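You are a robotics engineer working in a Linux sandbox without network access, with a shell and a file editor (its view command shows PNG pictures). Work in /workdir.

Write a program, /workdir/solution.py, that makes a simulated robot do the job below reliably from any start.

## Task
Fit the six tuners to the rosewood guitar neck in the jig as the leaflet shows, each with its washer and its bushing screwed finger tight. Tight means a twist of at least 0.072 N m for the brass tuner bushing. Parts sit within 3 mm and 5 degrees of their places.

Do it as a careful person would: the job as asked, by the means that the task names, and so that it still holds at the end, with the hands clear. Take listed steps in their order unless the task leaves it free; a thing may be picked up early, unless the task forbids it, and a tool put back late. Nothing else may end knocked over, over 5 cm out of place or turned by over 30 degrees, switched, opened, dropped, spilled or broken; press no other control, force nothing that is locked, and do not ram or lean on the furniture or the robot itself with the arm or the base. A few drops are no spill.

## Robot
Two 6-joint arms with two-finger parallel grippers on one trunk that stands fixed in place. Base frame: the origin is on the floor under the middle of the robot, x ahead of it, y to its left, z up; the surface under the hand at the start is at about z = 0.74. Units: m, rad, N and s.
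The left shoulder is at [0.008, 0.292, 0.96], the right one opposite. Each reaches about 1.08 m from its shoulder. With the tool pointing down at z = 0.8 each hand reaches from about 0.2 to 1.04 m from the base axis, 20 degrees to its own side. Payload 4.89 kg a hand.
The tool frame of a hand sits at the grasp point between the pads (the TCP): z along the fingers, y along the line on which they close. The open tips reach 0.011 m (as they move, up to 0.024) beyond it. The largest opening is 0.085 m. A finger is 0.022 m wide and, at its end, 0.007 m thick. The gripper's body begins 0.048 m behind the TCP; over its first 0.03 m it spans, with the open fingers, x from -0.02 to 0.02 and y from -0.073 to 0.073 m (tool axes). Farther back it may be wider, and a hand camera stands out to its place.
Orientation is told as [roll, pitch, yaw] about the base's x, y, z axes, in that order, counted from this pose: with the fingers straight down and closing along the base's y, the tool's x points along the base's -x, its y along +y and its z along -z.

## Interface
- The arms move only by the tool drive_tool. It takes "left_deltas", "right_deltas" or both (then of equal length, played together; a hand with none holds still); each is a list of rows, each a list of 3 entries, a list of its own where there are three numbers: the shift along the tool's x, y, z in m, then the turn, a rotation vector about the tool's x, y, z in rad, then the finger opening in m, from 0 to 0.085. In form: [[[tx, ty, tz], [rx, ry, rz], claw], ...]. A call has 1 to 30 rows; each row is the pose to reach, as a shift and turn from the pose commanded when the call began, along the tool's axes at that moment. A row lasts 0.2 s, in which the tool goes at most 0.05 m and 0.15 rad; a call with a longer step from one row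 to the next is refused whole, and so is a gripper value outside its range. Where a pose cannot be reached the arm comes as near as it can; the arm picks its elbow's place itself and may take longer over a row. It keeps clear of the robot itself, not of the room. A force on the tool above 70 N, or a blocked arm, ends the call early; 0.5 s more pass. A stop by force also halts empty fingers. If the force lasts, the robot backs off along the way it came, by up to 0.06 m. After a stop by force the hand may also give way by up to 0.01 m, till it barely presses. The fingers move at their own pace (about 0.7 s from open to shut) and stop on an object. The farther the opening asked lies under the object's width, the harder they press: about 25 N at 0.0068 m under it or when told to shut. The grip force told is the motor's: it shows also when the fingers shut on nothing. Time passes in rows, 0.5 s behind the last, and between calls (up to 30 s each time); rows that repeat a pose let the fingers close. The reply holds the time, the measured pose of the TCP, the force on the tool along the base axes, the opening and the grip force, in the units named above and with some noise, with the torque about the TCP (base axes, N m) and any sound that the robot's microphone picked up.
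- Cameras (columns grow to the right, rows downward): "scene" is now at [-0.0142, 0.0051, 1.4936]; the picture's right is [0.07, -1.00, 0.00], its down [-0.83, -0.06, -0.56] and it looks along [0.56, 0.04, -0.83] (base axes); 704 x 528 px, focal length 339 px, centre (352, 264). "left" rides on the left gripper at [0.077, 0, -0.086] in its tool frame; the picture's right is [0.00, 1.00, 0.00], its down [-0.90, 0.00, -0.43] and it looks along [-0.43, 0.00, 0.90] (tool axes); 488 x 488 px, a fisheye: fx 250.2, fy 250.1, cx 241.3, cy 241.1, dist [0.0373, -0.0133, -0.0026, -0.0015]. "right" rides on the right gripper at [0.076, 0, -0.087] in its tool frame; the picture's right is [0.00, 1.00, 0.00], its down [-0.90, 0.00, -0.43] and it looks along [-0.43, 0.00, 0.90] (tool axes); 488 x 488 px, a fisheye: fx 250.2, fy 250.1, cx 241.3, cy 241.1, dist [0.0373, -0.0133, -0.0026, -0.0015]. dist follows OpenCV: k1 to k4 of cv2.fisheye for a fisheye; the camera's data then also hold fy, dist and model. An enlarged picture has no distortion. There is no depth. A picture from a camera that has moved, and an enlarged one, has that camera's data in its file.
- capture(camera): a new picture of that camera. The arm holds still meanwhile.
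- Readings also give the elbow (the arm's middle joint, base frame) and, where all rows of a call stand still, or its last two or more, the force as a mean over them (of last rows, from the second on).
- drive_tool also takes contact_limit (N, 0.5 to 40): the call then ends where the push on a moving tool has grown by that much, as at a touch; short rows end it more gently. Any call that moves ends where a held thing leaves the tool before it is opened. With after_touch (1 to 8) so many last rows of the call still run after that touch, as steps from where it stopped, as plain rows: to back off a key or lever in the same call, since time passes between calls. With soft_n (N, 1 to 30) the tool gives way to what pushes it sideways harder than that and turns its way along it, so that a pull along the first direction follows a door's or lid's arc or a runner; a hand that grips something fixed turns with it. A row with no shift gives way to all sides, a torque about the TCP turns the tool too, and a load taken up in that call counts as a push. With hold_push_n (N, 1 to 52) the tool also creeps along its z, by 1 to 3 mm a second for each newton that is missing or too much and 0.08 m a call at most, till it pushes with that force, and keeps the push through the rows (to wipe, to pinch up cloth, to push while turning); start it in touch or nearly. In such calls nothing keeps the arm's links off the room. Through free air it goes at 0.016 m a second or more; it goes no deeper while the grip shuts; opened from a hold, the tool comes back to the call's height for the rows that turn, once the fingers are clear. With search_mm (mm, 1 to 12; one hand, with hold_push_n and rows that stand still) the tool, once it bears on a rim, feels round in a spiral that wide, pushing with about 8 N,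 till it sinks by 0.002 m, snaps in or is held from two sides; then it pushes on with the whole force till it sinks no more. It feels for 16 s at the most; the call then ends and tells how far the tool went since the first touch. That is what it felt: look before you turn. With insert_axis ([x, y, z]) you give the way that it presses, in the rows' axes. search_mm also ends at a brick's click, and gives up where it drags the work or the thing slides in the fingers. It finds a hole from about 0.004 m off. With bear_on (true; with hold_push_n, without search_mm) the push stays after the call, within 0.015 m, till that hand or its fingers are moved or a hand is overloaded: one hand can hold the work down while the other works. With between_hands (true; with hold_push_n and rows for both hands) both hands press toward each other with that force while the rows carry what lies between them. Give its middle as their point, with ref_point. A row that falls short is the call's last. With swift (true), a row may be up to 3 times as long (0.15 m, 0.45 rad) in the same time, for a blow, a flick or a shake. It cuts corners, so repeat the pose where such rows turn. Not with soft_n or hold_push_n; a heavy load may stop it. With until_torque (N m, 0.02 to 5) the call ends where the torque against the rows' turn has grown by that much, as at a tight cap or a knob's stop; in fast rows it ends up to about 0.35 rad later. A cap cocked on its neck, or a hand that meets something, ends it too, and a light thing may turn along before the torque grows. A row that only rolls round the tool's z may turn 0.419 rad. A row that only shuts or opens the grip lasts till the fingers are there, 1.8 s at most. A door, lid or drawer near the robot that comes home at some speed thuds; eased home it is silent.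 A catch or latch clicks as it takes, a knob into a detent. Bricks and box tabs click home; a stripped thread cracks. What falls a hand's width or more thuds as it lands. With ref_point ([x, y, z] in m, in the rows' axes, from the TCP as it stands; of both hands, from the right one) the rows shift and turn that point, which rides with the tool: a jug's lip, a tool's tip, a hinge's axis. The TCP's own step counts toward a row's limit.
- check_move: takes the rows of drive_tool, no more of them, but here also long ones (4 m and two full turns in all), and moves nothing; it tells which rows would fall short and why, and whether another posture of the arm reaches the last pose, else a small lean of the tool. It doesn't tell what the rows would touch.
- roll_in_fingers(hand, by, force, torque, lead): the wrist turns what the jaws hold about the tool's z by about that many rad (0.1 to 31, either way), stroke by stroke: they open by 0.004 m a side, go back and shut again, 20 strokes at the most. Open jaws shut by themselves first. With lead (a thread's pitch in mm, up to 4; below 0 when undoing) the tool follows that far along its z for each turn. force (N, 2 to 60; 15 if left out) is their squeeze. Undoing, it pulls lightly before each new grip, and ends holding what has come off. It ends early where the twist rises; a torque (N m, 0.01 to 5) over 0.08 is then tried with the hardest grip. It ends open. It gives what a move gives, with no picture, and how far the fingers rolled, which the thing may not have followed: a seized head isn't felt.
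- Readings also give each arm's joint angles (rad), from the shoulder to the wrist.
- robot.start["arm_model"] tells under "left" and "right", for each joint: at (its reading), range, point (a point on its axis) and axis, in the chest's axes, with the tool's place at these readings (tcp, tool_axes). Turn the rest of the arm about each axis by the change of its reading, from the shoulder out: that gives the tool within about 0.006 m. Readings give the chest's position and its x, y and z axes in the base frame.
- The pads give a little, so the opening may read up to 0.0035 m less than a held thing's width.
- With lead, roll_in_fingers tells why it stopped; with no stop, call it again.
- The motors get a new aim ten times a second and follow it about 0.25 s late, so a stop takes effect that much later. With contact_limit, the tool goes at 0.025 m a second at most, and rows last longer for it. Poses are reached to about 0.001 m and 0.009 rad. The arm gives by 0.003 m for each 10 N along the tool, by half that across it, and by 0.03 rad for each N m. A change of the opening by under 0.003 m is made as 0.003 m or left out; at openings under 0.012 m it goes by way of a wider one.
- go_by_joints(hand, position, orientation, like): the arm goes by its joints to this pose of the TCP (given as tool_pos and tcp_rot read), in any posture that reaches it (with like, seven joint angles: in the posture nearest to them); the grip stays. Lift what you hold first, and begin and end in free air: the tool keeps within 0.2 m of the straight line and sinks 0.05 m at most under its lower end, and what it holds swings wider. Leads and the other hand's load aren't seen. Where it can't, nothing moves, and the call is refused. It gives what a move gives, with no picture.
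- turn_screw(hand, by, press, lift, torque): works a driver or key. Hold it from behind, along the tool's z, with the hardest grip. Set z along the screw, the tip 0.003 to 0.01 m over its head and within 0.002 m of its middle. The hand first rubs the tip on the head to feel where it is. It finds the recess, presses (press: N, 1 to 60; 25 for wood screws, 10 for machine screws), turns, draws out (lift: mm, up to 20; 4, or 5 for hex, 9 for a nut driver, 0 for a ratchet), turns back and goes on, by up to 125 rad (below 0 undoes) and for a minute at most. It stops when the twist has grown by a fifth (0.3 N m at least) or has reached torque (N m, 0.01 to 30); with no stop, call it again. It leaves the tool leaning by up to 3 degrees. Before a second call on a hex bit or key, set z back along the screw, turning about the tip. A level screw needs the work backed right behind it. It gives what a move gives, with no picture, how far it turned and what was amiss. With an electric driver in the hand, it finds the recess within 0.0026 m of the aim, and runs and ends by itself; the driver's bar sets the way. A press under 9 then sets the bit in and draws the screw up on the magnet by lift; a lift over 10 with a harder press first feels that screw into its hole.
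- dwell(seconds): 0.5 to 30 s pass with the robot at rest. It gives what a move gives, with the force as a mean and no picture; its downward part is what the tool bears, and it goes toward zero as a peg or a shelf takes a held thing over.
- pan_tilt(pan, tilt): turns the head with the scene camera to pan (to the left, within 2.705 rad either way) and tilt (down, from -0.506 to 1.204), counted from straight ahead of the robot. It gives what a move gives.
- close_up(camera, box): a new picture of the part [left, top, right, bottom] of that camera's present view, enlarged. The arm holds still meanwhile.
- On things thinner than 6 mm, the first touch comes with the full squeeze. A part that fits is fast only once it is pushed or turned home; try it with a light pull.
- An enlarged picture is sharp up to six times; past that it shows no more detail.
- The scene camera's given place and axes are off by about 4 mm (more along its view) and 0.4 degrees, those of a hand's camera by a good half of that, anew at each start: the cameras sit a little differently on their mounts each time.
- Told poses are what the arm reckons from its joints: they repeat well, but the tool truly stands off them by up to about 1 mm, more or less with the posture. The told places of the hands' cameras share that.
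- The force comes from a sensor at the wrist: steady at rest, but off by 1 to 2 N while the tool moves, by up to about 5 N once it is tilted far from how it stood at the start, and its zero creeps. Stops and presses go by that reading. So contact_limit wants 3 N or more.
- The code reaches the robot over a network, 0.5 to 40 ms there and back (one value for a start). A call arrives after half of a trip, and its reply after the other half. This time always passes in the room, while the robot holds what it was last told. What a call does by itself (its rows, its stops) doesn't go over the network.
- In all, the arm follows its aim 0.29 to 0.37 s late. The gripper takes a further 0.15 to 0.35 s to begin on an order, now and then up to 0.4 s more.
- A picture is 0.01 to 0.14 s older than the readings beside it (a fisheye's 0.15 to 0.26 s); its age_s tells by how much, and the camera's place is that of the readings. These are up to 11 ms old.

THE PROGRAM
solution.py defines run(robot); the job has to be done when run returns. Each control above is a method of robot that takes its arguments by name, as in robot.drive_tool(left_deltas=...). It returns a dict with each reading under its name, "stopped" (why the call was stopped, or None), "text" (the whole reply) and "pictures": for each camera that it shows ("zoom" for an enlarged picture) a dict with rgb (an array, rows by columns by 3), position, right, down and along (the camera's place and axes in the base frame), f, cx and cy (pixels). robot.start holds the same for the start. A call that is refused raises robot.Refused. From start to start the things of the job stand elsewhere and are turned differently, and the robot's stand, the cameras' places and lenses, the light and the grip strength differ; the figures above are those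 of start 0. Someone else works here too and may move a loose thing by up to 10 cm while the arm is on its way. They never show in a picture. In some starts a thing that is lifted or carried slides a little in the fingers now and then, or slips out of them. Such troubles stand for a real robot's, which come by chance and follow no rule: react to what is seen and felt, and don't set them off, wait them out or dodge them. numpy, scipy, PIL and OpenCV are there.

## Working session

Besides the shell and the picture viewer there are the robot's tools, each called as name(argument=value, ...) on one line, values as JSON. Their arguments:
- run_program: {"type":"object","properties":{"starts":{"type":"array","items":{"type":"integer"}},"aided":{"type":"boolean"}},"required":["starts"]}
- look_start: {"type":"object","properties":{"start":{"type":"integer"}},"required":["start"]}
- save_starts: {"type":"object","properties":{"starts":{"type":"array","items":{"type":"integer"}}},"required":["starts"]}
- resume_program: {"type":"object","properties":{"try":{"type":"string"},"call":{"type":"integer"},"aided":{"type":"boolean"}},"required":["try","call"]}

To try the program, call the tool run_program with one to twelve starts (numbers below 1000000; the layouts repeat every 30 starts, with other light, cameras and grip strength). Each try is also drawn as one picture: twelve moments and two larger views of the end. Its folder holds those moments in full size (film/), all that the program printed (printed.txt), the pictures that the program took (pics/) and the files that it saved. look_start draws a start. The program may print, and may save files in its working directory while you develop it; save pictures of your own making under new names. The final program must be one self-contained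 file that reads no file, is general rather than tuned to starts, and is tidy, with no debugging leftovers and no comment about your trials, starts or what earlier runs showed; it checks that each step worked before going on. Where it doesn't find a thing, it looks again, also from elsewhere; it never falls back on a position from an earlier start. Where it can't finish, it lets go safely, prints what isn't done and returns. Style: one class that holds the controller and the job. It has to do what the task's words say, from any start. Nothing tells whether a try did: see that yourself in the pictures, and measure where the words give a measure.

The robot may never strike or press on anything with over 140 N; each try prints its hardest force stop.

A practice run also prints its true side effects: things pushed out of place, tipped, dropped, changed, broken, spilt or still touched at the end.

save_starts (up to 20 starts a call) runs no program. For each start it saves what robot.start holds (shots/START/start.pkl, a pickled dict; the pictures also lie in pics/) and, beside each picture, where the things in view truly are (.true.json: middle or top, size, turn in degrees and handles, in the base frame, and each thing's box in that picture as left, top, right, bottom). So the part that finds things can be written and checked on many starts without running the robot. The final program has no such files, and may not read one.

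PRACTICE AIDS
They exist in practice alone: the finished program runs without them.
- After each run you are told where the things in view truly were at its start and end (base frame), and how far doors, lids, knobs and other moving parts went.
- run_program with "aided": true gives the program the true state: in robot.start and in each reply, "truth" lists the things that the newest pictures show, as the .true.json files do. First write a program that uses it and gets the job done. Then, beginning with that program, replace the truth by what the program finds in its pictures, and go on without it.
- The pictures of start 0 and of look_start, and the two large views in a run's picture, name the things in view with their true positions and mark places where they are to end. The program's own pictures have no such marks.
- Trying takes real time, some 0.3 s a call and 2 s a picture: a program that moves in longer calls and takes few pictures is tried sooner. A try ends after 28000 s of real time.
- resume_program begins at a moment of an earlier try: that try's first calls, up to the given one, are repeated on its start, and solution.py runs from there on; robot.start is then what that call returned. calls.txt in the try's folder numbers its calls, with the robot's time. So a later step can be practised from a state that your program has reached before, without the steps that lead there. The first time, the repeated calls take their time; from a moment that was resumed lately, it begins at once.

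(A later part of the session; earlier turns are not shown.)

```bash
cd /workdir && cat src/55_setup.py src/60_handling.py
```

```text
    # ------------------------------------------------------------ getting ready

    def find_jig(self):
        """Find the jig's red plate with the head's camera, then with the left hand's."""
        middle = np.array([0.6, 0.0, self.floor + PLATE_HEIGHT])
        for pan, tilt in ((0, 1.0), (0.4, 0.9), (-0.4, 0.9), (0, 0.7)):
            for hand in (LEFT, RIGHT):
                self.park(hand, middle + [0.4, 0, 0])
            self.call("pan_tilt", pan=pan, tilt=tilt)
            view = make_view(self.call("capture", camera="scene")["pictures"]["scene"])
            for guess in find_shapes(view, [PLATE], middle, (0.4, 0.6))[:2]:
                near = self.look_down(guess.position, 0.28, 0.12)
                found = find_shapes(near, [PLATE], guess.position, 0.11)
                if found and found[0].score > 0.5:
                    self.jig = refine(found[0], [near], (5, 5, 3, 0, 0, 2), (4, 3, 2, 1))
                    return
        raise RuntimeError("the jig is nowhere to be seen")

    def on_mat(self, x, y):
        """The point of the mat at this offset from the jig's plate."""
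        return point_of(self.jig, [x, y, 0]) * [1, 1, 0] + self.floor * UP

    def calibrate_left(self):
        """Fit the left camera's place on its hand, and the jig's place, to views from several sides.
        A light touch on the plate tells its height."""
        self.make_room(LEFT, self.jig.position)
        views = []
        for turned, before, height in ((-90, 65, 70), (-90, 0, 70), (90, 65, 70), (90, 0, 70), (0, 65, 60), (0, 0, 50)):
            point = np.array([before, 0, height]) * MM
            self.travel(LEFT, pose_for(point, self.jig.position, yaw_of(self.jig.axes) + turned * DEG), WIDE)
            views.append(self.look(LEFT, self.jig.position, 0.065))
        self.set_claw({LEFT: 12 * MM})
        if not self.feel_down(LEFT, 0.045, step=MM):
            raise RuntimeError("the jig's plate is not where it was seen")
        level = self.pose(LEFT)[2] - TIP[2]
        self.lift(LEFT, 0.03)

        def scene(x):
            pockets = placed(PLATE.holes, [*x[6:8], level], turn(x[8]))
            return [(mounted(view, x[:6]), pockets, view.hand) for view in views]

        guess = [*self.mount[LEFT], *self.jig.position[:2], yaw_of(self.jig.axes)]
        x, shares = fit_outlines([-paintedness(view) for view in views], scene, guess,
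                                 MOUNT_SPREAD + [6 * MM, 6 * MM, DEG], MOUNT_REACHES)
        if np.median(shares) < 0.6:
            raise RuntimeError("the left camera's views of the jig do not agree")
        self.mount[LEFT] = x[:6]
        self.jig = make_thing(PLATE, np.array([*x[6:8], level]), turn(x[8]))
        self.floor = level - PLATE_HEIGHT
        self.note("jig", self.jig.position * 1000, x[8])  #dev

    def calibrate_right(self):
        """Fit the right camera's place on its hand to views of the fingers over the mat."""
        spot = self.on_mat(-0.12, -0.3) + 0.08 * UP
        self.make_room(RIGHT, spot)
        self.travel(RIGHT, pose_for(TIP, spot, self.outward(RIGHT, spot), 20 * DEG))
        views = []
        for opening in (45 * MM, 14 * MM):
            self.set_claw({RIGHT: opening})
            views.append(self.look(RIGHT, spot + 5 * MM * UP, opening / 2 + 14 * MM))

        def scene(x):
            return [(mounted(view, x[:6]), placed(finger_pads(view.opening + x[6]), *view.tool), view.hand[2:])
                    for view in views]

        x, shares = fit_outlines([greyness(view) for view in views], scene, [*self.mount[RIGHT], 0],
                                 MOUNT_SPREAD + [0.3 * MM], MOUNT_REACHES)
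        if np.mean(shares) < 0.5:
            raise RuntimeError("the right camera does not show the fingers clearly")
        self.mount[RIGHT] = x[:6]

    # ------------------------------------------------------------ finding, taking and putting

    def top_of_jig(self):
        return point_of(self.jig, NECK_SEAT) if self.seats else self.jig.position

    def survey(self, family, spot):
        """Look at what lies round a spot, at its height, and remember the loose things of a family."""
        found = filter(self.is_loose, find_shapes(self.look_down(spot, 0.33, 0.15), family, spot, 0.135))
        on_top = spot[2] > self.floor + 20 * MM
        self.seen = [*found, *(thing for thing in self.seen
                               if on_top or not is_among(thing, family) or abs(thing.position - spot).max() > 0.135)]
        self.note("seen", [(t.kind.name, t.position.round(3).tolist(), round(float(t.score), 2)) for t in self.seen])  #dev

    def recall(self, kinds):
        while any(is_among(thing, kinds) for thing in self.seen):
            yield self.seen.pop([is_among(thing, kinds) for thing in self.seen].index(True))

    def candidates(self, kinds, family, tiles):
        """What may be a loose thing of the kinds: after a setback first what has fallen on the jig, then
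        what was seen before, what a look at each tile of the mat shows, and last the rest of the family.
        Each new search looks from other places, since glare can hide a thing."""
        if self.setbacks:
            self.survey(family, self.top_of_jig())
        yield from self.recall(kinds)
        aside = (0, 0, 0.09, -0.09)[self.setbacks % 4]
        for x, y in np.roll(tiles, -(self.setbacks // 2), axis=0):
            self.survey(family, self.on_mat(x, max(y + aside, -0.53)) + kinds[0].rest * UP)
            yield from self.recall(kinds)
        yield from self.recall(family)

    def is_loose(self, thing):
        """False for what is fitted already, for what lies beyond the working area, and for
        what was sought at a height that its place does not have."""
        x, y, z = (thing.position - self.jig.position) @ self.jig.axes
        over_jig = abs(x) < (0.045 if self.seats else 0.06) and y < 0.075
        taken = [point_of(part, piece.mean(0)) for part in self.fitted if part.kind.tint is thing.kind.tint
                 for piece in part.kind.edged]
        return (abs(x) < BENCH_DEPTH / 2 and (thing.kind is NECK or (z > -10 * MM) == over_jig)
                and all(np.linalg.norm((thing.position - spot)[:2]) > 9 * MM for spot in taken))

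    def match(self, view, kind, spot, half):
        return min(find_shapes(view, [kind], spot, half), default=None,
                   key=lambda thing: np.linalg.norm(thing.position - spot) - 0.03 * thing.score)

    def find(self, kinds, family, tiles, radius):
        """A loose thing of the kinds as seen from close above, and that view. Off the mat it may
        lie lower, on the table, and has to fit better, since more things there look like it."""
        for guess in self.candidates(kinds, family, tiles):
            view = self.look_down(guess.position, 0.2, radius)
            spots = [guess.position]
            mat = plan_view(view, greenness(view), guess.position, 1.2 * guess.kind.spacing, MM)[0].mean()
            if abs(guess.position[2] - self.floor) < MM and mat < 0.5:
                spots.append(guess.position - MAT_THICKNESS * UP)
            matches = filter(None, (self.match(view, kind, spot, 0.03) for kind in family for spot in spots))
            fits = [refine(thing, [view], (2, 2, 0, 0, 0, 8), (2, 1.5, 1, 0.5)) for thing in matches]
            self.note("close", [(t.kind.name, round(float(t.score), 2)) for t in fits])  #dev
            best = max(filter(self.is_loose, fits), key=lambda fit: fit.score, default=None)
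            if best and is_among(best, kinds) and best.score > best.kind.least + 0.15 * (mat < 0.3):
                return best, view
        raise LookupError(f"no loose {kinds[0].name} is to be seen")

    def pinpoint(self, hand, thing, above, kinds):
        """Which of the kinds a thing is, and its place, from a slanted view and the one from above."""
        view = self.look(hand, thing.position + thing.kind.height * UP, 0.035)
        levels = np.r_[self.floor + np.array([-MAT_THICKNESS, 0, thing.kind.rest]), self.top_of_jig()[2]]
        fits = []
        for again in filter(None, (self.match(view, kind, thing.position, 0.02) for kind in kinds)):
            guess = make_thing(again.kind, crossing((above, thing), (view, again)), thing.axes)
            fits.append(refine(guess, [above, view], (2, 2, 3, 0, 0, 5), (2, 1.5, 1, 0.5, 0.4)))
        self.note("fits", [(t.kind.name, round((t.position[2] - self.floor) * 1000, 1), round(float(t.score), 2)) for t in fits])  #dev
        best = max(fits, key=lambda fit: fit.score + 0.2 * any(abs(levels - fit.position[2]) < 2 * MM), default=None)
        if best is None or best.score < 0.3:
            raise LookupError(f"the {thing.kind.name} has moved")
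        level = levels[abs(levels - best.position[2]).argmin()]
        if abs(best.position[2] - level) < 3 * MM:
            ray = best.position + best.kind.height * UP - view.position
            best.position += ray * (level - best.position[2]) / ray[2]
            best = refine(best, [view], (1, 1, 0, 0, 0, 2), (1, 0.5))
        return best

    def in_jig(self, points):
        """Which points lie in the room that the jig, the neck and the tuners take up."""
        x, y, z = ((points - self.jig.position) @ self.jig.axes).T
        top = self.top_of_jig()[2] - self.jig.position[2] - 4 * MM
        keys = (abs(x) < 62 * MM) & (abs(y) < 60 * MM) & (abs(z - 4 * MM) < 9 * MM)
        taken = (z < top) & (y < 0.09) & (abs(x) < 44 * MM) | keys & bool(self.seats)
        for part in self.fitted:
            taken |= (np.linalg.norm((points - part.position)[:, :2], axis=1) < 8 * MM) & (z < 36 * MM)
        return taken

    def clutter(self, thing, view):
        """A plan of how far each point round a small thing is from what stands higher than its ground."""
        own = silhouette(view, placed(thing.kind.solid, thing.position, thing.axes)).astype(np.float32)
        tints = np.dstack([greenness(view), np.maximum(brassiness(view), silveriness(view)), own])
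        plan, grid = plan_view(view, tints, thing.position + 4 * MM * UP, 0.04, 0.5 * MM)
        green, metal, own = np.moveaxis(plan, -1, 0)
        others = 1 - cv2.dilate(own, np.ones((9, 9), np.uint8))
        if thing.position[2] > self.floor + 20 * MM:
            raised_ground = 0
        elif np.average(green, weights=cv2.dilate(own, np.ones((15, 15), np.uint8)) * others) < 0.5:
            raised_ground = cv2.dilate(green, np.ones((7, 7), np.uint8))
        else:
            raised_ground = ndimage.white_tophat(1 - np.pad(green, 20, "edge"), 36)[20:-20, 20:-20]
        taken = (np.maximum(raised_ground, metal) * others > 0.5).astype(np.uint8)
        taken = cv2.morphologyEx(taken, cv2.MORPH_OPEN, np.ones((4, 4), np.uint8))
        away, within = (cv2.distanceTransform(mask, cv2.DIST_L2, 5) for mask in (1 - taken, taken))
        return (np.minimum(away, 20) - within) * 0.5 * MM, grid

    def grasp_pose(self, hand, thing, grasp):
        spot = point_of(thing, grasp.point)
        return pose_for(grasp.at, spot, self.wrist_yaw(hand, spot, yaw_of(thing.axes) + grasp.turned), grasp.pitch)

    def hindrance(self, hand, thing, grasp, clutter):
        """How much the arm's reach, the jig and the thing's neighbours speak against a grasp."""
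        pose = self.grasp_pose(hand, thing, grasp)
        if not 0.27 < self.distance(hand, wrist_of(pose)) < 0.92:
            return np.inf
        fingers, links = placed(hand_points(grasp.opening), pose[:3], tool_axes(pose))
        cost = 20 * self.in_jig(np.vstack([fingers, links])).sum() ** 0.25
        cost += 2 * max(abs(pose[3] - self.outward(hand, pose[:3])) - 2.3, 0)
        low = fingers[fingers[:, 2] < thing.position[2] + 13 * MM]
        if clutter and len(low):
            distances, grid = clutter
            gaps = ndimage.map_coordinates(distances, (low - grid[0, 0])[:, :2].T / (0.5 * MM), order=1, mode="nearest")
            cost += 1.5 * max(2.5 - gaps.min() / MM, 0) + 30 * np.mean(gaps < 0)
        return cost

    def choose(self, thing, options, clutter=None):
        """The hand, the left if it can, and the best grasp of those that options gives with their costs.
        After setbacks chance has a say, so that another grasp gets its turn."""
        for hand in (LEFT, RIGHT):
            self.make_room(hand, thing.position)
            whims = 2 * self.setbacks * self.dice.random(len(options))
            rated = [(cost + whim + self.hindrance(hand, thing, grasp, clutter), grasp)
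                     for whim, (cost, grasp) in zip(whims, options)]
            rated = sorted((pair for pair in rated if np.isfinite(pair[0])), key=lambda pair: pair[0])
            self.note("grasps", hand, [(round(c, 1), round(g.turned / DEG), round(g.pitch / DEG), round(g.at[0] * 1000)) for c, g in rated[:4]])  #dev
            for _, grasp in rated[:12]:
                pose = self.grasp_pose(hand, thing, grasp)
                if self.route(hand, raised(pose, grasp.hover), raised(pose, -0.012)):
                    return hand, grasp
        raise LookupError(f"the {thing.kind.name} is out of reach")

    def hover(self, hand, thing, grasp, opening=None):
        self.make_room(hand, thing.position)
        self.travel(hand, raised(self.grasp_pose(hand, thing, grasp), grasp.hover), opening or grasp.opening)

    def take(self, hand, thing, grasp):
        """Come down on a thing, grip it and lift it; returns its pose in the tool's frame,
        with the thing centred and squared by the fingers."""
        pose = self.grasp_pose(hand, thing, grasp)
        if self.claw[hand] != grasp.opening:
            self.set_claw({hand: grasp.opening})
        self.move(hand, raised(pose, grasp.hover))
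        if self.feel_down(hand, grasp.hover, step=3 * MM):
            if self.pose(hand)[2] > pose[2] + grasp.slack:
                raise LookupError(f"something is in the way of the {thing.kind.name}")
            if thing.kind is not WASHER:
                self.lift(hand, MM)
        held = self.to_tool(hand, make_thing(thing.kind, thing.position, turn(pose[3] - grasp.turned)))
        held.position[1] -= point_of(held, grasp.point)[1]
        self.set_claw({hand: 0.0})
        self.taken_at[hand] = self.aim[hand]
        self.check_grip(hand, grasp)
        self.lift(hand, grasp.hover, step=0.02, hold=2)
        self.check_grip(hand, grasp)
        return held

    def carry(self, hand, pose):
        """Take a small part along the front of the jig rather than over the neck, where it could get lost."""
        (x, y, _), (_, far, _) = (np.array([self.aim[hand], pose])[:, :3] - self.jig.position) @ self.jig.axes
        corner = np.r_[self.on_mat(-0.095, min(far, 0.09)) + CLEAR * UP, pose[3:]]
        if x < -0.04 and y < -0.07 < far and self.route(hand, corner):
            self.travel(hand, corner)
        self.travel(hand, pose)

    def check_grip(self, hand, grasp):
        if not grasp.width - 3.5 * MM < self.width(hand) < grasp.width + 2.5 * MM:
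            raise LookupError("the fingers do not hold the part")

    def to_tool(self, hand, thing):
        pose = self.pose(hand)
        axes = tool_axes(pose)
        return make_thing(thing.kind, (thing.position - pose[:3]) @ axes, axes.T @ thing.axes, thing.score)

    def from_tool(self, hand, held):
        pose = self.pose(hand)
        axes = tool_axes(pose)
        return make_thing(held.kind, pose[:3] + axes @ held.position, axes @ held.axes, held.score)

    def in_hand(self, hand, held, radius, least):
        """The pose of a held thing in the tool's frame, as the camera sees it now."""
        thing = self.from_tool(hand, held)
        view = self.look(hand, point_of(thing, np.vstack(held.kind.edged).mean(0)), radius)
        thing = refine(thing, [view], (1.5, 0.5, 0.3, 0.3, 1, 3), (3, 2, 1, 0.5, 0.4), view.tool[1])
        self.note("in hand", thing.score)  #dev
        if thing.score < least:
            raise LookupError(f"the {thing.kind.name} has slid in the fingers")
        return self.to_tool(hand, thing)

    def carrying_pose(self, held, position, axes, near_yaw):
        """The tool pose that gives a held thing this position and these axes."""
        tool = axes @ held.axes.T
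        return make_pose(position - tool @ held.position, tool, near_yaw)

    def thread_on(self, hand, point, top, depth, push):
        """Let the ring whose lower end is at a point of the tool's frame down over the top of a post.
        Where it meets the top, try beside it."""
        for miss in [np.zeros(3), *ring(0.8 * MM, 0, 5), *ring(1.6 * MM, 0, 8)]:
            self.settle(hand, point, top + miss + 2 * MM * UP)
            self.feel_down(hand, depth + 2 * MM, push)
            pose = self.pose(hand)
            sunk = top[2] - pose[2] - tool_axes(pose)[2] @ point
            self.note("sunk", sunk * 1000, miss * 1000)  #dev
            if sunk > 6 * MM:
                return
            self.lift(hand, sunk + 3 * MM)
        raise LookupError("the part does not go over the post")

    def release(self, hand, opening, height):
        self.set_claw({hand: opening})
        self.lift(hand, height, step=0.02)

    def put_down(self, hand, held, grasp, spot, yaw, pitch):
        """Set a held thing down on a spot with the tool at this pitch, and at this yaw or as near to it
        as the arm can; remember it there."""
        points = np.vstack(placed(held.kind.solid, held.position, held.axes) + finger_pads(grasp.width))
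        self.make_room(hand, spot)
        for aside in np.radians([0, -25, 25, -60, 60, -120, 120]):
            pose = pose_for(held.position, spot, self.wrist_yaw(hand, spot, yaw + aside), pitch)
            pose[2] = spot[2] - (points @ tool_axes(pose)[2]).min() + 12 * MM
            if self.route(hand, pose, raised(pose, -15 * MM)):
                break
        else:
            raise LookupError(f"the {held.kind.name} cannot be put down")
        self.carry(hand, pose)
        self.feel_down(hand, 24 * MM, step=2 * MM)
        self.seen.insert(0, make_thing(held.kind, spot, np.eye(3)))
        self.release(hand, grasp.opening, grasp.hover)

    def free_spot(self, near, room):
        """The point of the mat nearest to a wish that has this much bare mat all round it."""
        view = self.look_down(near, 0.33, 0.16)
        bare, grid = plan_view(view, greenness(view), near, 0.15, 2 * MM)
        clear = cv2.distanceTransform(np.pad(bare > 0.5, 1).astype(np.uint8), cv2.DIST_L2, 5)[1:-1, 1:-1] * 2 * MM
        cramped = np.maximum(0, 0.33 - np.linalg.norm((grid - self.base[LEFT])[..., :2], axis=-1))
        cost = np.linalg.norm(grid - near, axis=-1) + 30 * np.maximum(0, room - clear) + 10 * cramped
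        return grid[np.unravel_index(cost.argmin(), cost.shape)]
```

```bash
cd /workdir && cat src/65_tuners.py src/70_neck.py src/75_washers.py
```

```text
    # ------------------------------------------------------------ the tuners

    def tuner_grasps(self, tuner):
        """By the body, to set it in; failing that by the post, to bring it to a better place."""
        by_body = make_grasp([0, 0, 5.5 * MM], 0.0 if tuner.kind is BASS else np.pi, 0, 26 * MM, 19.5 * MM, 40 * MM)
        by_post = [make_grasp(tuner.kind.post - 2 * MM * UP, turned * DEG, pitch * DEG, 20 * MM, 6 * MM, 35 * MM)
                   for pitch in (0, 20, 32) for turned in range(0, 360, 30)]
        return [(4.0 * self.setbacks, by_body)] + [(7 + 2 * grasp.pitch, grasp) for grasp in by_post]

    def toppled_grasps(self, tuner):
        """By the post with its tip toward the camera, to stand it up; failing that any way, to move it.
        At the post the fingers feel their way down to the ground."""
        post = tuner.kind.post * [1, 1, 0] + [5 * MM, 0, -6 * MM]
        key = np.r_[tuner.kind.key[:2], max(tuner.kind.key[2] - 6 * MM, 3 * MM)]
        return [((turned != 180 or pitch > 0) * 10 + abs(pitch) / 8,
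                 make_grasp(point, turned * DEG, pitch * DEG, 19 * MM, 5.5 * MM, 55 * MM, slack=slack * MM))
                for point, turned, slack in ((post, 180, 11), (post, 0, 11), (key, 90, 4), (key, 270, 4))
                for pitch in (-12, 0, 22)]

    def fit_tuner(self, place):
        kind, turned = (BASS, 0.0) if POCKETS[place][0] < 0 else (TREBLE, np.pi)
        goal = make_thing(kind, point_of(self.jig, POCKETS[place] - POCKET_DEPTH * UP), self.jig.axes @ turn(turned))
        if not (self.setbacks and self.tuner_sits(goal)):
            tuner, above = self.find([kind, *TOPPLED], TUNERS, TUNER_TILES, 0.05)
            toppled = tuner.kind is not kind
            options = self.toppled_grasps(tuner) if toppled else self.tuner_grasps(tuner)
            hand, grasp = self.choose(tuner, options, self.clutter(tuner, above))
            nearer = hand == RIGHT or grasp.width < 10 * MM
            spot = self.free_spot(self.on_mat(0, 0.13), 45 * MM) if nearer else None
            self.hover(hand, tuner, grasp, 60 * MM)
            held = self.take(hand, tuner if toppled else self.pinpoint(hand, tuner, above, [kind]), grasp)
            if nearer:
                righting = toppled and hand == LEFT and grasp.turned == np.pi and grasp.pitch <= 0
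                lean = (90 * DEG, 60 * DEG) if righting else (self.outward(hand, spot), grasp.pitch)
                self.put_down(hand, held, grasp, spot, *lean)
                return False
            self.set_tuner(held, grasp, goal)
            if not self.tuner_sits(goal):
                raise LookupError(f"the {kind.name} does not sit in its pocket")
        self.fitted.append(goal)

    def set_tuner(self, held, grasp, goal):
        over = goal.position + (POCKET_DEPTH + 2 * MM) * UP
        self.travel(LEFT, self.carrying_pose(held, over + 10 * MM * UP, goal.axes, 0.0))
        self.check_grip(LEFT, grasp)
        held = self.in_hand(LEFT, held, 0.03, 0.6)
        self.note("held", held.position * 1000, held.score)  #dev
        self.move(LEFT, self.carrying_pose(held, over, goal.axes, 0.0), hold=2)
        self.settle(LEFT, held.position, over)
        self.feel_down(LEFT, POCKET_DEPTH + 4 * MM)
        self.note("depth", (self.from_tool(LEFT, held).position - goal.position) * 1000)  #dev
        self.release(LEFT, grasp.opening, 45 * MM)

    def tuner_sits(self, goal):
        views = self.look_round(goal.position + 9 * MM * UP, 40 * MM, 40 * MM, 0.035)
        tuner = refine(goal, views, (2, 2, 2, 0, 0, 4), (4, 3, 2, 1, 0.5))
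        self.note("seated", (tuner.position - goal.position) * 1000, wrap(yaw_of(tuner.axes) - yaw_of(goal.axes)) / DEG, tuner.score)  #dev
        x, y, z = (tuner.position - goal.position) / MM
        return max(abs(x), abs(y)) < 2 and -3 < z < 1 and tuner.score > 0.4

    # ------------------------------------------------------------ the neck

    def lower_neck(self):
        neck, above = self.find([NECK], [NECK], NECK_TILES, 0.075)
        neck = refine(neck, [above], (1, 1, 2, 0, 0, 1), (1, 0.5, 0.4))
        grasps = {}
        for hand, (along, width) in NECK_GRIPS.items():
            turned = -90 * DEG if hand == LEFT else 90 * DEG
            grasps[hand] = make_grasp([0, along, -15 * MM], turned, 0, width + 16 * MM, width, 45 * MM)
            self.travel(hand, raised(self.grasp_pose(hand, neck, grasps[hand]), 45 * MM), grasps[hand].opening)
        view = self.look(LEFT, neck.position, 0.06)
        neck = refine(neck, [above, view], (2, 2, 2, 0, 0, 1), (2, 1, 0.5, 0.4))
        self.note("neck", neck.position * 1000, yaw_of(neck.axes), neck.score)  #dev
        if neck.score < 0.5:
            raise LookupError("the neck has moved")
        poses = {hand: self.grasp_pose(hand, neck, grasp) for hand, grasp in grasps.items()}
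        if not self.drive(poses, step=4 * MM, contact_limit=4):
            raise LookupError("something is in the way of the neck")
        self.set_claw({LEFT: 0.0, RIGHT: 0.0})
        self.taken_at.update(poses)
        for hand, grasp in grasps.items():
            self.check_grip(hand, grasp)
        held = self.to_tool(LEFT, neck)
        seat = point_of(self.jig, NECK_SEAT)
        over = seat + 33 * MM * UP
        self.carry_neck(neck, np.r_[neck.position[:2], over[2] + 8 * MM], neck.axes)
        self.carry_neck(self.from_tool(LEFT, held), over + 8 * MM * UP, self.jig.axes)
        for _ in range(4):
            neck = self.from_tool(LEFT, held)
            view = self.look(LEFT, point_of(neck, [0, -0.022, 0]), 0.04)
            neck = refine(neck, [view], (2, 2, 2, 0.3, 1, 0.5), (3, 2, 1, 0.5, 0.4))
            held = self.to_tool(LEFT, neck)
            miss = neck.position - over
            self.note("neck miss", miss * 1000, Rotation.from_matrix(neck.axes @ self.jig.axes.T).as_rotvec() * 1000, neck.score)  #dev
            if np.linalg.norm(miss[:2]) < 0.6 * MM and abs(miss[2]) < 2 * MM:
                break
            self.carry_neck(neck, over, self.jig.axes)
        self.press_neck_home(held, seat)
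        self.set_claw({hand: grasp.opening for hand, grasp in grasps.items()})
        self.drive({hand: raised(self.aim[hand], 0.05) for hand in grasps}, step=0.02)

    def press_neck_home(self, held, seat):
        """Let the neck down; where it hangs on a post or a collar, ease it to the side and try again."""
        for miss in [*ring(MM, 0, 4), *ring(1.5 * MM, 0, 4) @ turn(45 * DEG)]:
            height = self.from_tool(LEFT, held).position[2] - seat[2]
            self.drive({hand: raised(aim, -height - 5 * MM) for hand, aim in self.aim.items()},
                       step=1.5 * MM, contact_limit=8)
            neck = self.from_tool(LEFT, held)
            self.note("neck down", (neck.position - seat) * 1000)  #dev
            if neck.position[2] - seat[2] < 3 * MM:
                return
            self.carry_neck(neck, np.r_[(seat + miss)[:2], neck.position[2] + 3 * MM], self.jig.axes)
        raise RuntimeError("the neck does not go down over the posts")

    def check_neck(self):
        """Feel that the headstock lies on the tuners, and see that a post stands in each of its holes."""
        face = point_of(self.jig, NECK_SEAT)
        self.make_room(LEFT, face)
        between_posts = point_of(self.jig, NECK_SEAT + [0, 22 * MM, 20 * MM])
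        self.travel(LEFT, pose_for(TIP, between_posts, yaw_of(self.jig.axes)), 12 * MM)
        self.feel_down(LEFT, 25 * MM, step=MM)
        height = self.pose(LEFT)[2] - TIP[2] - face[2]
        self.lift(LEFT, 0.03)
        view = self.look_down(face, 0.19, 0.06)
        seats = [make_thing(SEAT, point_of(self.jig, NECK_SEAT + hole), np.eye(3)) for hole in HOLES]
        found = [refine(seat, [view], (1.5, 1.5, 0, 0, 0, 0), (2, 1, 0.5)) for seat in seats]
        self.note("neck check", height * 1000, [(((f.position - s.position) * 1000).round(1)[:2].tolist(), round(float(f.score), 2)) for f, s in zip(found, seats)])  #dev
        if abs(height) > 2.5 * MM or np.median([seat.score for seat in found]) < 0.4:
            raise RuntimeError("the neck does not lie on the tuners")
        self.seats = [seat.position for seat in seats]

    def carry_neck(self, neck, position, axes):
        """Move both hands so that the neck between them goes from its pose to another, kept level."""
        turned = wrap(yaw_of(axes) - yaw_of(neck.axes))
        goals = {hand: np.r_[position + turn(turned) @ (aim[:3] - neck.position), aim[3:] + [turned, 0, 0]]
                 for hand, aim in self.aim.items()}
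        if not self.drive(goals, step=0.015, hold=3):
            raise RuntimeError("the neck was stopped on its way")

    # ------------------------------------------------------------ the washers

    def washer_grasps(self):
        """By the rim, best across the rail and with the hand upright."""
        return [(abs(np.cos(turned)) + 8 * pitch,
                 make_grasp([0, 0, 1.7 * MM], turned, pitch, 21 * MM, 14.5 * MM, slack=3.5 * MM,
                            at=TIP - np.array([6.3 * bool(pitch), 0, 4.7]) * MM))
                for pitch in np.radians([0, 15, 28]) for turned in np.radians(range(0, 360, 15))]

    def fit_washer(self, place):
        seat = self.seats[place]
        if not (self.setbacks and self.washer_lies(seat, self.look_down(seat, 0.17, 0.015))):
            washer, above = self.find([WASHER], [WASHER], FRONT_TILES, 0.04)
            washer.axes = self.jig.axes
            hand, grasp = self.choose(washer, self.washer_grasps(), self.clutter(washer, above))
            spot = self.free_spot(self.on_mat(-0.11, -0.13), 22 * MM) if hand == RIGHT else None
            self.hover(hand, washer, grasp)
            held = self.take(hand, self.pinpoint(hand, washer, above, [WASHER]), grasp)
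            if hand == RIGHT:
                self.put_down(hand, held, grasp, spot, self.outward(hand, spot), grasp.pitch)
                return False
            self.set_washer(held, grasp, seat)
            if not self.washer_lies(seat, self.look(LEFT, seat, 0.015)):
                raise LookupError("the washer does not lie round its post")
        self.fitted.append(make_thing(WASHER, seat, np.eye(3)))

    def set_washer(self, held, grasp, seat):
        yaw = self.outward(LEFT, seat)
        self.carry(LEFT, pose_for(held.position, seat + 35 * MM * UP, yaw, grasp.pitch))
        self.check_grip(LEFT, grasp)
        was = held.position  #dev
        held = self.in_hand(LEFT, held, 0.015, 0.3)
        self.note("held", was * 1000, held.position * 1000, held.score)  #dev
        hole = refine(make_thing(SEAT, seat, np.eye(3)), [self.look(LEFT, seat, 0.015)],
                      (1.5, 1.5, 0, 0, 0, 0), (2, 1, 0.5, 0.4))
        self.note("seat", (hole.position - seat) * 1000, hole.score)  #dev
        top = hole.position + POST_HEIGHT * UP
        self.move(LEFT, pose_for(held.position, top + 2 * MM * UP, yaw, grasp.pitch), hold=2)
        self.thread_on(LEFT, held.position, top, POST_HEIGHT + 3 * MM, 3)
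        self.release(LEFT, grasp.opening, 30 * MM)

    def washer_lies(self, seat, view):
        washer = refine(make_thing(WASHER, seat, np.eye(3)), [view], (1.5, 1.5, 0, 0, 0, 0), (3, 2, 1, 0.5))
        self.note("washer", (washer.position - seat) * 1000, washer.score)  #dev
        return washer.score > 0.4 and np.linalg.norm(washer.position - seat) < 2.8 * MM
```

```bash
cd /workdir && cat src/80_bushings.py src/85_job.py src/90_run.py; cat build.py tr.sh ev.sh m.py
```

```text
    # ------------------------------------------------------------ the bushings

    def bushing_grasps(self, bushing):
        """Best square on it, with the middle of upright fingers; else askew, with their corners, or leaning."""
        lying = is_among(bushing, LYING)
        places = [(0, TIP + np.array([shift, 0, -5]) * MM) for shift in (-9, -7, -5, 0, 5, 7, 9)]
        places += [(pitch * DEG, pad_corner(pitch * DEG, 5.3 * MM)) for pitch in (18, 30, 42)]
        options = []
        for turned in range(0, 360, 15):
            askew = abs((turned + 45) % 90 - 45) if lying else abs(turned % 60 - 30)
            endwise = lying and (turned + 45) % 180 >= 90
            point = [-4.5 * MM * (endwise or lying and askew > 20), 0, 6 * MM]
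            for pitch, at in places:
                cost = 4 * pitch if pitch else (at[0] / (8 * MM)) ** 4 + 0.1 * abs(at[0] + 5 * MM * (not lying)) / MM
                grasp = make_grasp(point, turned * DEG, pitch, (19 + askew / 15) * MM, 14 * MM, at=at, slack=4.5 * MM)
                options.append((cost + askew / 15 + 0.5 * endwise, grasp))
        return options

    def lay_ready(self, bushing, above):
        """Bring a bushing a step nearer to lying on free mat with its head toward the left."""
        hand, grasp = self.choose(bushing, self.bushing_grasps(bushing), self.clutter(bushing, above))
        if hand == RIGHT:
            spot = self.free_spot(self.on_mat(-0.11, -0.13), 22 * MM)
        else:
            spot = self.staging = self.free_spot(self.on_mat(0, 0.15), 45 * MM)
        self.hover(hand, bushing, grasp)
        bushing = self.pinpoint(hand, bushing, above, LYING if is_among(bushing, LYING) else STANDING)
        held = self.take(hand, bushing, grasp)
        yaw, pitch = self.outward(hand, spot), grasp.pitch
        if hand == LEFT and not pitch:
            if is_among(bushing, LYING):
                yaw = self.wrist_yaw(hand, spot, (1 + round(grasp.turned / (90 * DEG))) * 90 * DEG)
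            else:
                yaw, pitch = 90 * DEG, 72 * DEG
        self.put_down(hand, held, grasp, spot, yaw, pitch)

    def fit_bushing(self, place):
        seat = self.seats[place]
        if not (self.setbacks and self.bushing_on(seat)):
            bushing, above = self.find(BUSHINGS, BUSHINGS, FRONT_TILES, 0.04)
            if (self.staging is None or np.linalg.norm(bushing.position - self.staging) > 0.025
                    or not is_among(bushing, LYING) or abs(wrap(yaw_of(bushing.axes) - 90 * DEG)) > 25 * DEG):
                self.lay_ready(bushing, above)
                return False
            self.set_bushing(bushing, above, seat)
            if not self.bushing_on(seat):
                raise LookupError("the bushing does not stand on its post")
        self.screw_down(seat)
        self.fitted.append(make_thing(UPRIGHT, seat, np.eye(3)))

    def set_bushing(self, bushing, above, seat):
        """Take a lying bushing with the hand leaning, swing it upright and let it down over a post."""
        self.travel(LEFT, pose_for(TIP, bushing.position + 30 * MM * UP, 0.0), 19 * MM)
        bushing = self.pinpoint(LEFT, bushing, above, LYING)
        grasp = make_grasp(bushing.kind.head, np.pi, -45 * DEG, 19 * MM, 14 * MM, at=pad_corner(-45 * DEG, 5.5 * MM))
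        self.hover(LEFT, bushing, grasp)
        held = self.take(LEFT, bushing, grasp)
        held = make_thing(HEAD, point_of(held, held.kind.head), held.axes @ held.kind.frame)
        upright = self.jig.axes @ turn(-90 * DEG)
        top = seat + POST_HEIGHT * UP
        pose = self.carrying_pose(held, top, upright, 90 * DEG)
        pose[:3] = top - tool_axes(pose) @ BETWEEN_FINGERS
        self.lift(LEFT, 0.06)
        self.travel(LEFT, pose)
        self.check_grip(LEFT, grasp)
        top = find_circles(self.look(LEFT, top, 0.012), top, [2.2 * MM, 3 * MM], 2.5 * MM)
        self.note("top", (top - seat) * 1000)  #dev
        face = point_of(self.from_tool(LEFT, held), HEAD_HEIGHT / 2 * UP)
        bore = find_circles(self.look(LEFT, face, 0.012), face, [3.2 * MM, 3.45 * MM], 3 * MM)
        self.note("bore", (bore - face) * 1000)  #dev
        end = self.to_tool(LEFT, make_thing(HEAD, bore - (HEAD_HEIGHT + THREAD_LENGTH) * UP, upright))
        self.move(LEFT, self.carrying_pose(end, top + 2 * MM * UP, upright, 90 * DEG), hold=2)
        self.thread_on(LEFT, end.position, top, 10 * MM, 6)
        self.release(LEFT, grasp.opening, 30 * MM)

    def bushing_on(self, seat):
        """The head of the bushing on a post as two views show it, or None."""
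        views = self.look_round(seat + 8 * MM * UP, 21 * MM, 22 * MM, 0.016)
        guesses = [make_thing(HEAD, seat + height * MM * UP, turn(yaw * DEG))
                   for height in (4, 8, 12) for yaw in (0, 30)]
        head = max((refine(guess, views, (1, 1, 3, 1, 1, 15), (3, 2, 1, 0.5, 0.4)) for guess in guesses),
                   key=lambda head: head.score)
        self.note("head", (head.position - seat) * 1000, yaw_of(head.axes) / DEG, head.score)  #dev
        return head if head.score > 0.4 and np.linalg.norm((head.position - seat)[:2]) < 2.5 * MM else None

    def reach_round(self, axis, yaw):
        """Put the open fingers round a bushing's head, with their tips just over the washer."""
        tips = axis + 3.5 * MM * UP
        self.travel(LEFT, pose_for(TIP, tips, yaw), 22 * MM)
        self.settle(LEFT, TIP, tips)

    def roll(self, angle, torque):
        """Turn a bushing in the fingers, stroke by stroke; True if its twist stopped them."""
        reply = self.call("roll_in_fingers", hand=LEFT, by=angle, force=15, torque=torque,
                          lead=np.sign(angle) * THREAD_PITCH_MM)
        self.aim[LEFT], self.claw[LEFT] = self.pose(LEFT), self.width(LEFT)
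        return "twist" in (reply["stopped"] or "")

    def screw_down(self, axis):
        """Run a bushing down its thread until its head meets the washer, and tighten it."""
        for _ in range(6):
            self.reach_round(axis, self.aim[LEFT][3])
            if self.roll(11.8, 0.1):
                break
        self.release(LEFT, 22 * MM, 26 * MM)
        head = self.bushing_on(axis)
        if head is None or head.position[2] - axis[2] > WASHER_TOP + HEAD_HEIGHT / 2 + 1.2 * MM:
            raise LookupError("the bushing's head is not down on its washer")
        self.snug(axis, yaw_of(head.axes) + 30 * DEG)

    def snug(self, axis, flats):
        """With the fingers on the head's flats, turn it on by small steps till the wrist feels twice
        the twist that is needed, or the fingers ride up the corners with less."""
        self.reach_round(axis, self.wrist_yaw(LEFT, axis, flats, 60 * DEG))
        zero = np.mean([self.call("dwell", seconds=0.5)["left_moment"][2] for _ in range(3)])
        self.set_claw({LEFT: 0.0})
        twists = [0.0]
        while len(twists) < 20 and min(twists[-2:]) < 2 * TIGHT:
            self.move(LEFT, self.aim[LEFT] - [0, 0, 0, 5 * DEG, 0, 0])
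            twists.append(self.now["left_moment"][2] - zero)
        self.note("twists", np.round(twists, 3))  #dev
        self.release(LEFT, 22 * MM, 26 * MM)
        if sorted(twists)[-2] < 1.4 * TIGHT:
            raise LookupError("the bushing is not tight")

    # ------------------------------------------------------------ the job

    def let_go(self):
        """Put back what the hands still hold, open them and lift them clear."""
        shut = [hand for hand in (LEFT, RIGHT) if self.claw[hand] == 0]
        holding = [hand for hand in self.taken_at if self.width(hand) > 3 * MM]
        if any(np.linalg.norm(self.aim[hand] - self.taken_at[hand]) > 3 * MM for hand in holding):
            for poses in (self.aim, self.taken_at):
                self.drive({hand: at_height(poses[hand], self.floor + CLEAR) for hand in holding}, step=0.02)
            self.drive({hand: self.taken_at[hand] for hand in holding}, step=2 * MM, contact_limit=3)
        if shut:
            self.set_claw({hand: min(max(self.width(hand) + 10 * MM, 22 * MM), WIDE) for hand in shut})
        for hand, aim in list(self.aim.items()):
            if aim[2] < self.floor + 0.1:
                self.drive({hand: at_height(aim, self.floor + CLEAR)}, step=0.02)

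    def insist(self, step, *place):
        """Repeat a step until it is done. A step gives False when it has made headway but is not done yet."""
        if (step.__name__, place) in self.done: return  #dev
        self.setbacks = 0
        for _ in range(24):
            self.checkpoint((step.__name__, place))  #dev
            try:
                if step(*place) is not False:
                    self.done.append((step.__name__, place))  #dev
                    return
                self.setbacks = 0
            except (LookupError, RuntimeError, ValueError, ArithmeticError, cv2.error, self.robot.Refused) as trouble:
                self.note("TROUBLE", trouble)  #dev
                print("trouble", _calls, step.__name__, place, trouble)  #dev
                self.let_go()
                self.setbacks += 1
                if self.setbacks == 8:
                    raise RuntimeError(str(trouble)) from trouble
        raise RuntimeError("the step makes no headway")

    def work(self):
        steps = [("finding the jig", self.find_jig), ("measuring the jig", self.calibrate_left),
                 ("measuring the right camera", self.calibrate_right)]
        steps += [(f"tuner {place + 1}", self.fit_tuner, place) for place in range(6)]
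        steps += [("lowering the neck", self.lower_neck), ("checking the neck", self.check_neck)]
        steps += [(f"washer {place + 1}", self.fit_washer, place) for place in range(6)]
        steps += [(f"bushing {place + 1}", self.fit_bushing, place) for place in range(6)]
        try:
            while steps:
                self.insist(*steps[0][1:])
                steps.pop(0)
            print("All six tuners are fitted, each with its washer and its bushing tight.")
        except RuntimeError as trouble:
            print(f"Stopped because {trouble}. Not done: {', '.join(step[0] for step in steps)}.")
        self.let_go()
        for hand in (LEFT, RIGHT):
            self.drive({hand: at_height(self.aim[hand], PARKED)})
        self.checkpoint("end")  #dev


def run(robot):
    TunerFitter(robot).work()
"""build.py [final | state-file] [extra.py]"""
import sys,glob,base64,re
src=''.join(open(f).read() for f in sorted(glob.glob('/workdir/src/*.py')))
a=sys.argv[1:]
if a[:1]==['final']:
    out=''.join(l for l in src.splitlines(True) if not l.rstrip().endswith('#dev'))
else:
    st=[x for x in a if x.endswith('.state')]; ex=[x for x in a if x.endswith('.py')]
    out=src+open('/workdir/devtail.py').read()+'_STATE=%r\n'%(base64.b64encode(open(st[0],'rb').read()).decode() if st else '')+''.join(open(x).read() for x in ex)
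compile(out,'solution.py','exec'); open('/workdir/solution.py','w').write(out); print(len(out.splitlines()),'lines')
#!/bin/bash
# tr.sh run start from to : compact trace
f=$(ls -d runs/$(printf %03d $1)_start$2 runs/$(printf %03d $1)_start$2_* 2>/dev/null | head -1)/trace.txt
awk -v a=$3 -v b=$4 '/^[0-9]+ [0-9.]+ /{n=$1} n>=a&&n<=b' $f | grep -v 'check_move  | every' | sed -E 's/ drive_tool//; s/ +/ /g; s/np\.float64\(([^)]*)\)/\1/g; s/\{.camera.: .(left|right).\}/\1/; s/\{.contact_limit.: ([0-9.]+)\}/CL\1/; s/stopped in row [0-9]+ \((left|right) hand\): //; s/\| $//' | cut -c1-${5:-200}
#!/bin/bash
# ev.sh run start from to [width]: events only, each with the number of the last call
f=$(ls -d runs/$(printf %03d $1)_start$2 runs/$(printf %03d $1)_start$2_* 2>/dev/null | head -1)/trace.txt
awk -v a=$3 -v b=$4 '/^[0-9]+ [0-9.]+ /{n=$1} n>=a&&n<=b&&/^(>>|==|   fit|Trace)/{print n, $0}' $f | sed -E 's/np\.float64\(([^)]*)\)/\1/g; s/ +/ /g; s/([0-9]\.[0-9]{2})[0-9]{3,}/\1/g; s/ tuner//g' | cut -c1-${5:-160}
from dv import *
ims=[]
for a in sys.argv[3:]:
    r,s,c=map(int,a.split(':')); ims.append(label(rd(f'runs/{r:03d}_start{s}/dbg/{c:04d}.view').rgb,a,float(sys.argv[2])))
save('v/a.png',tile(ims,int(sys.argv[1])))
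```

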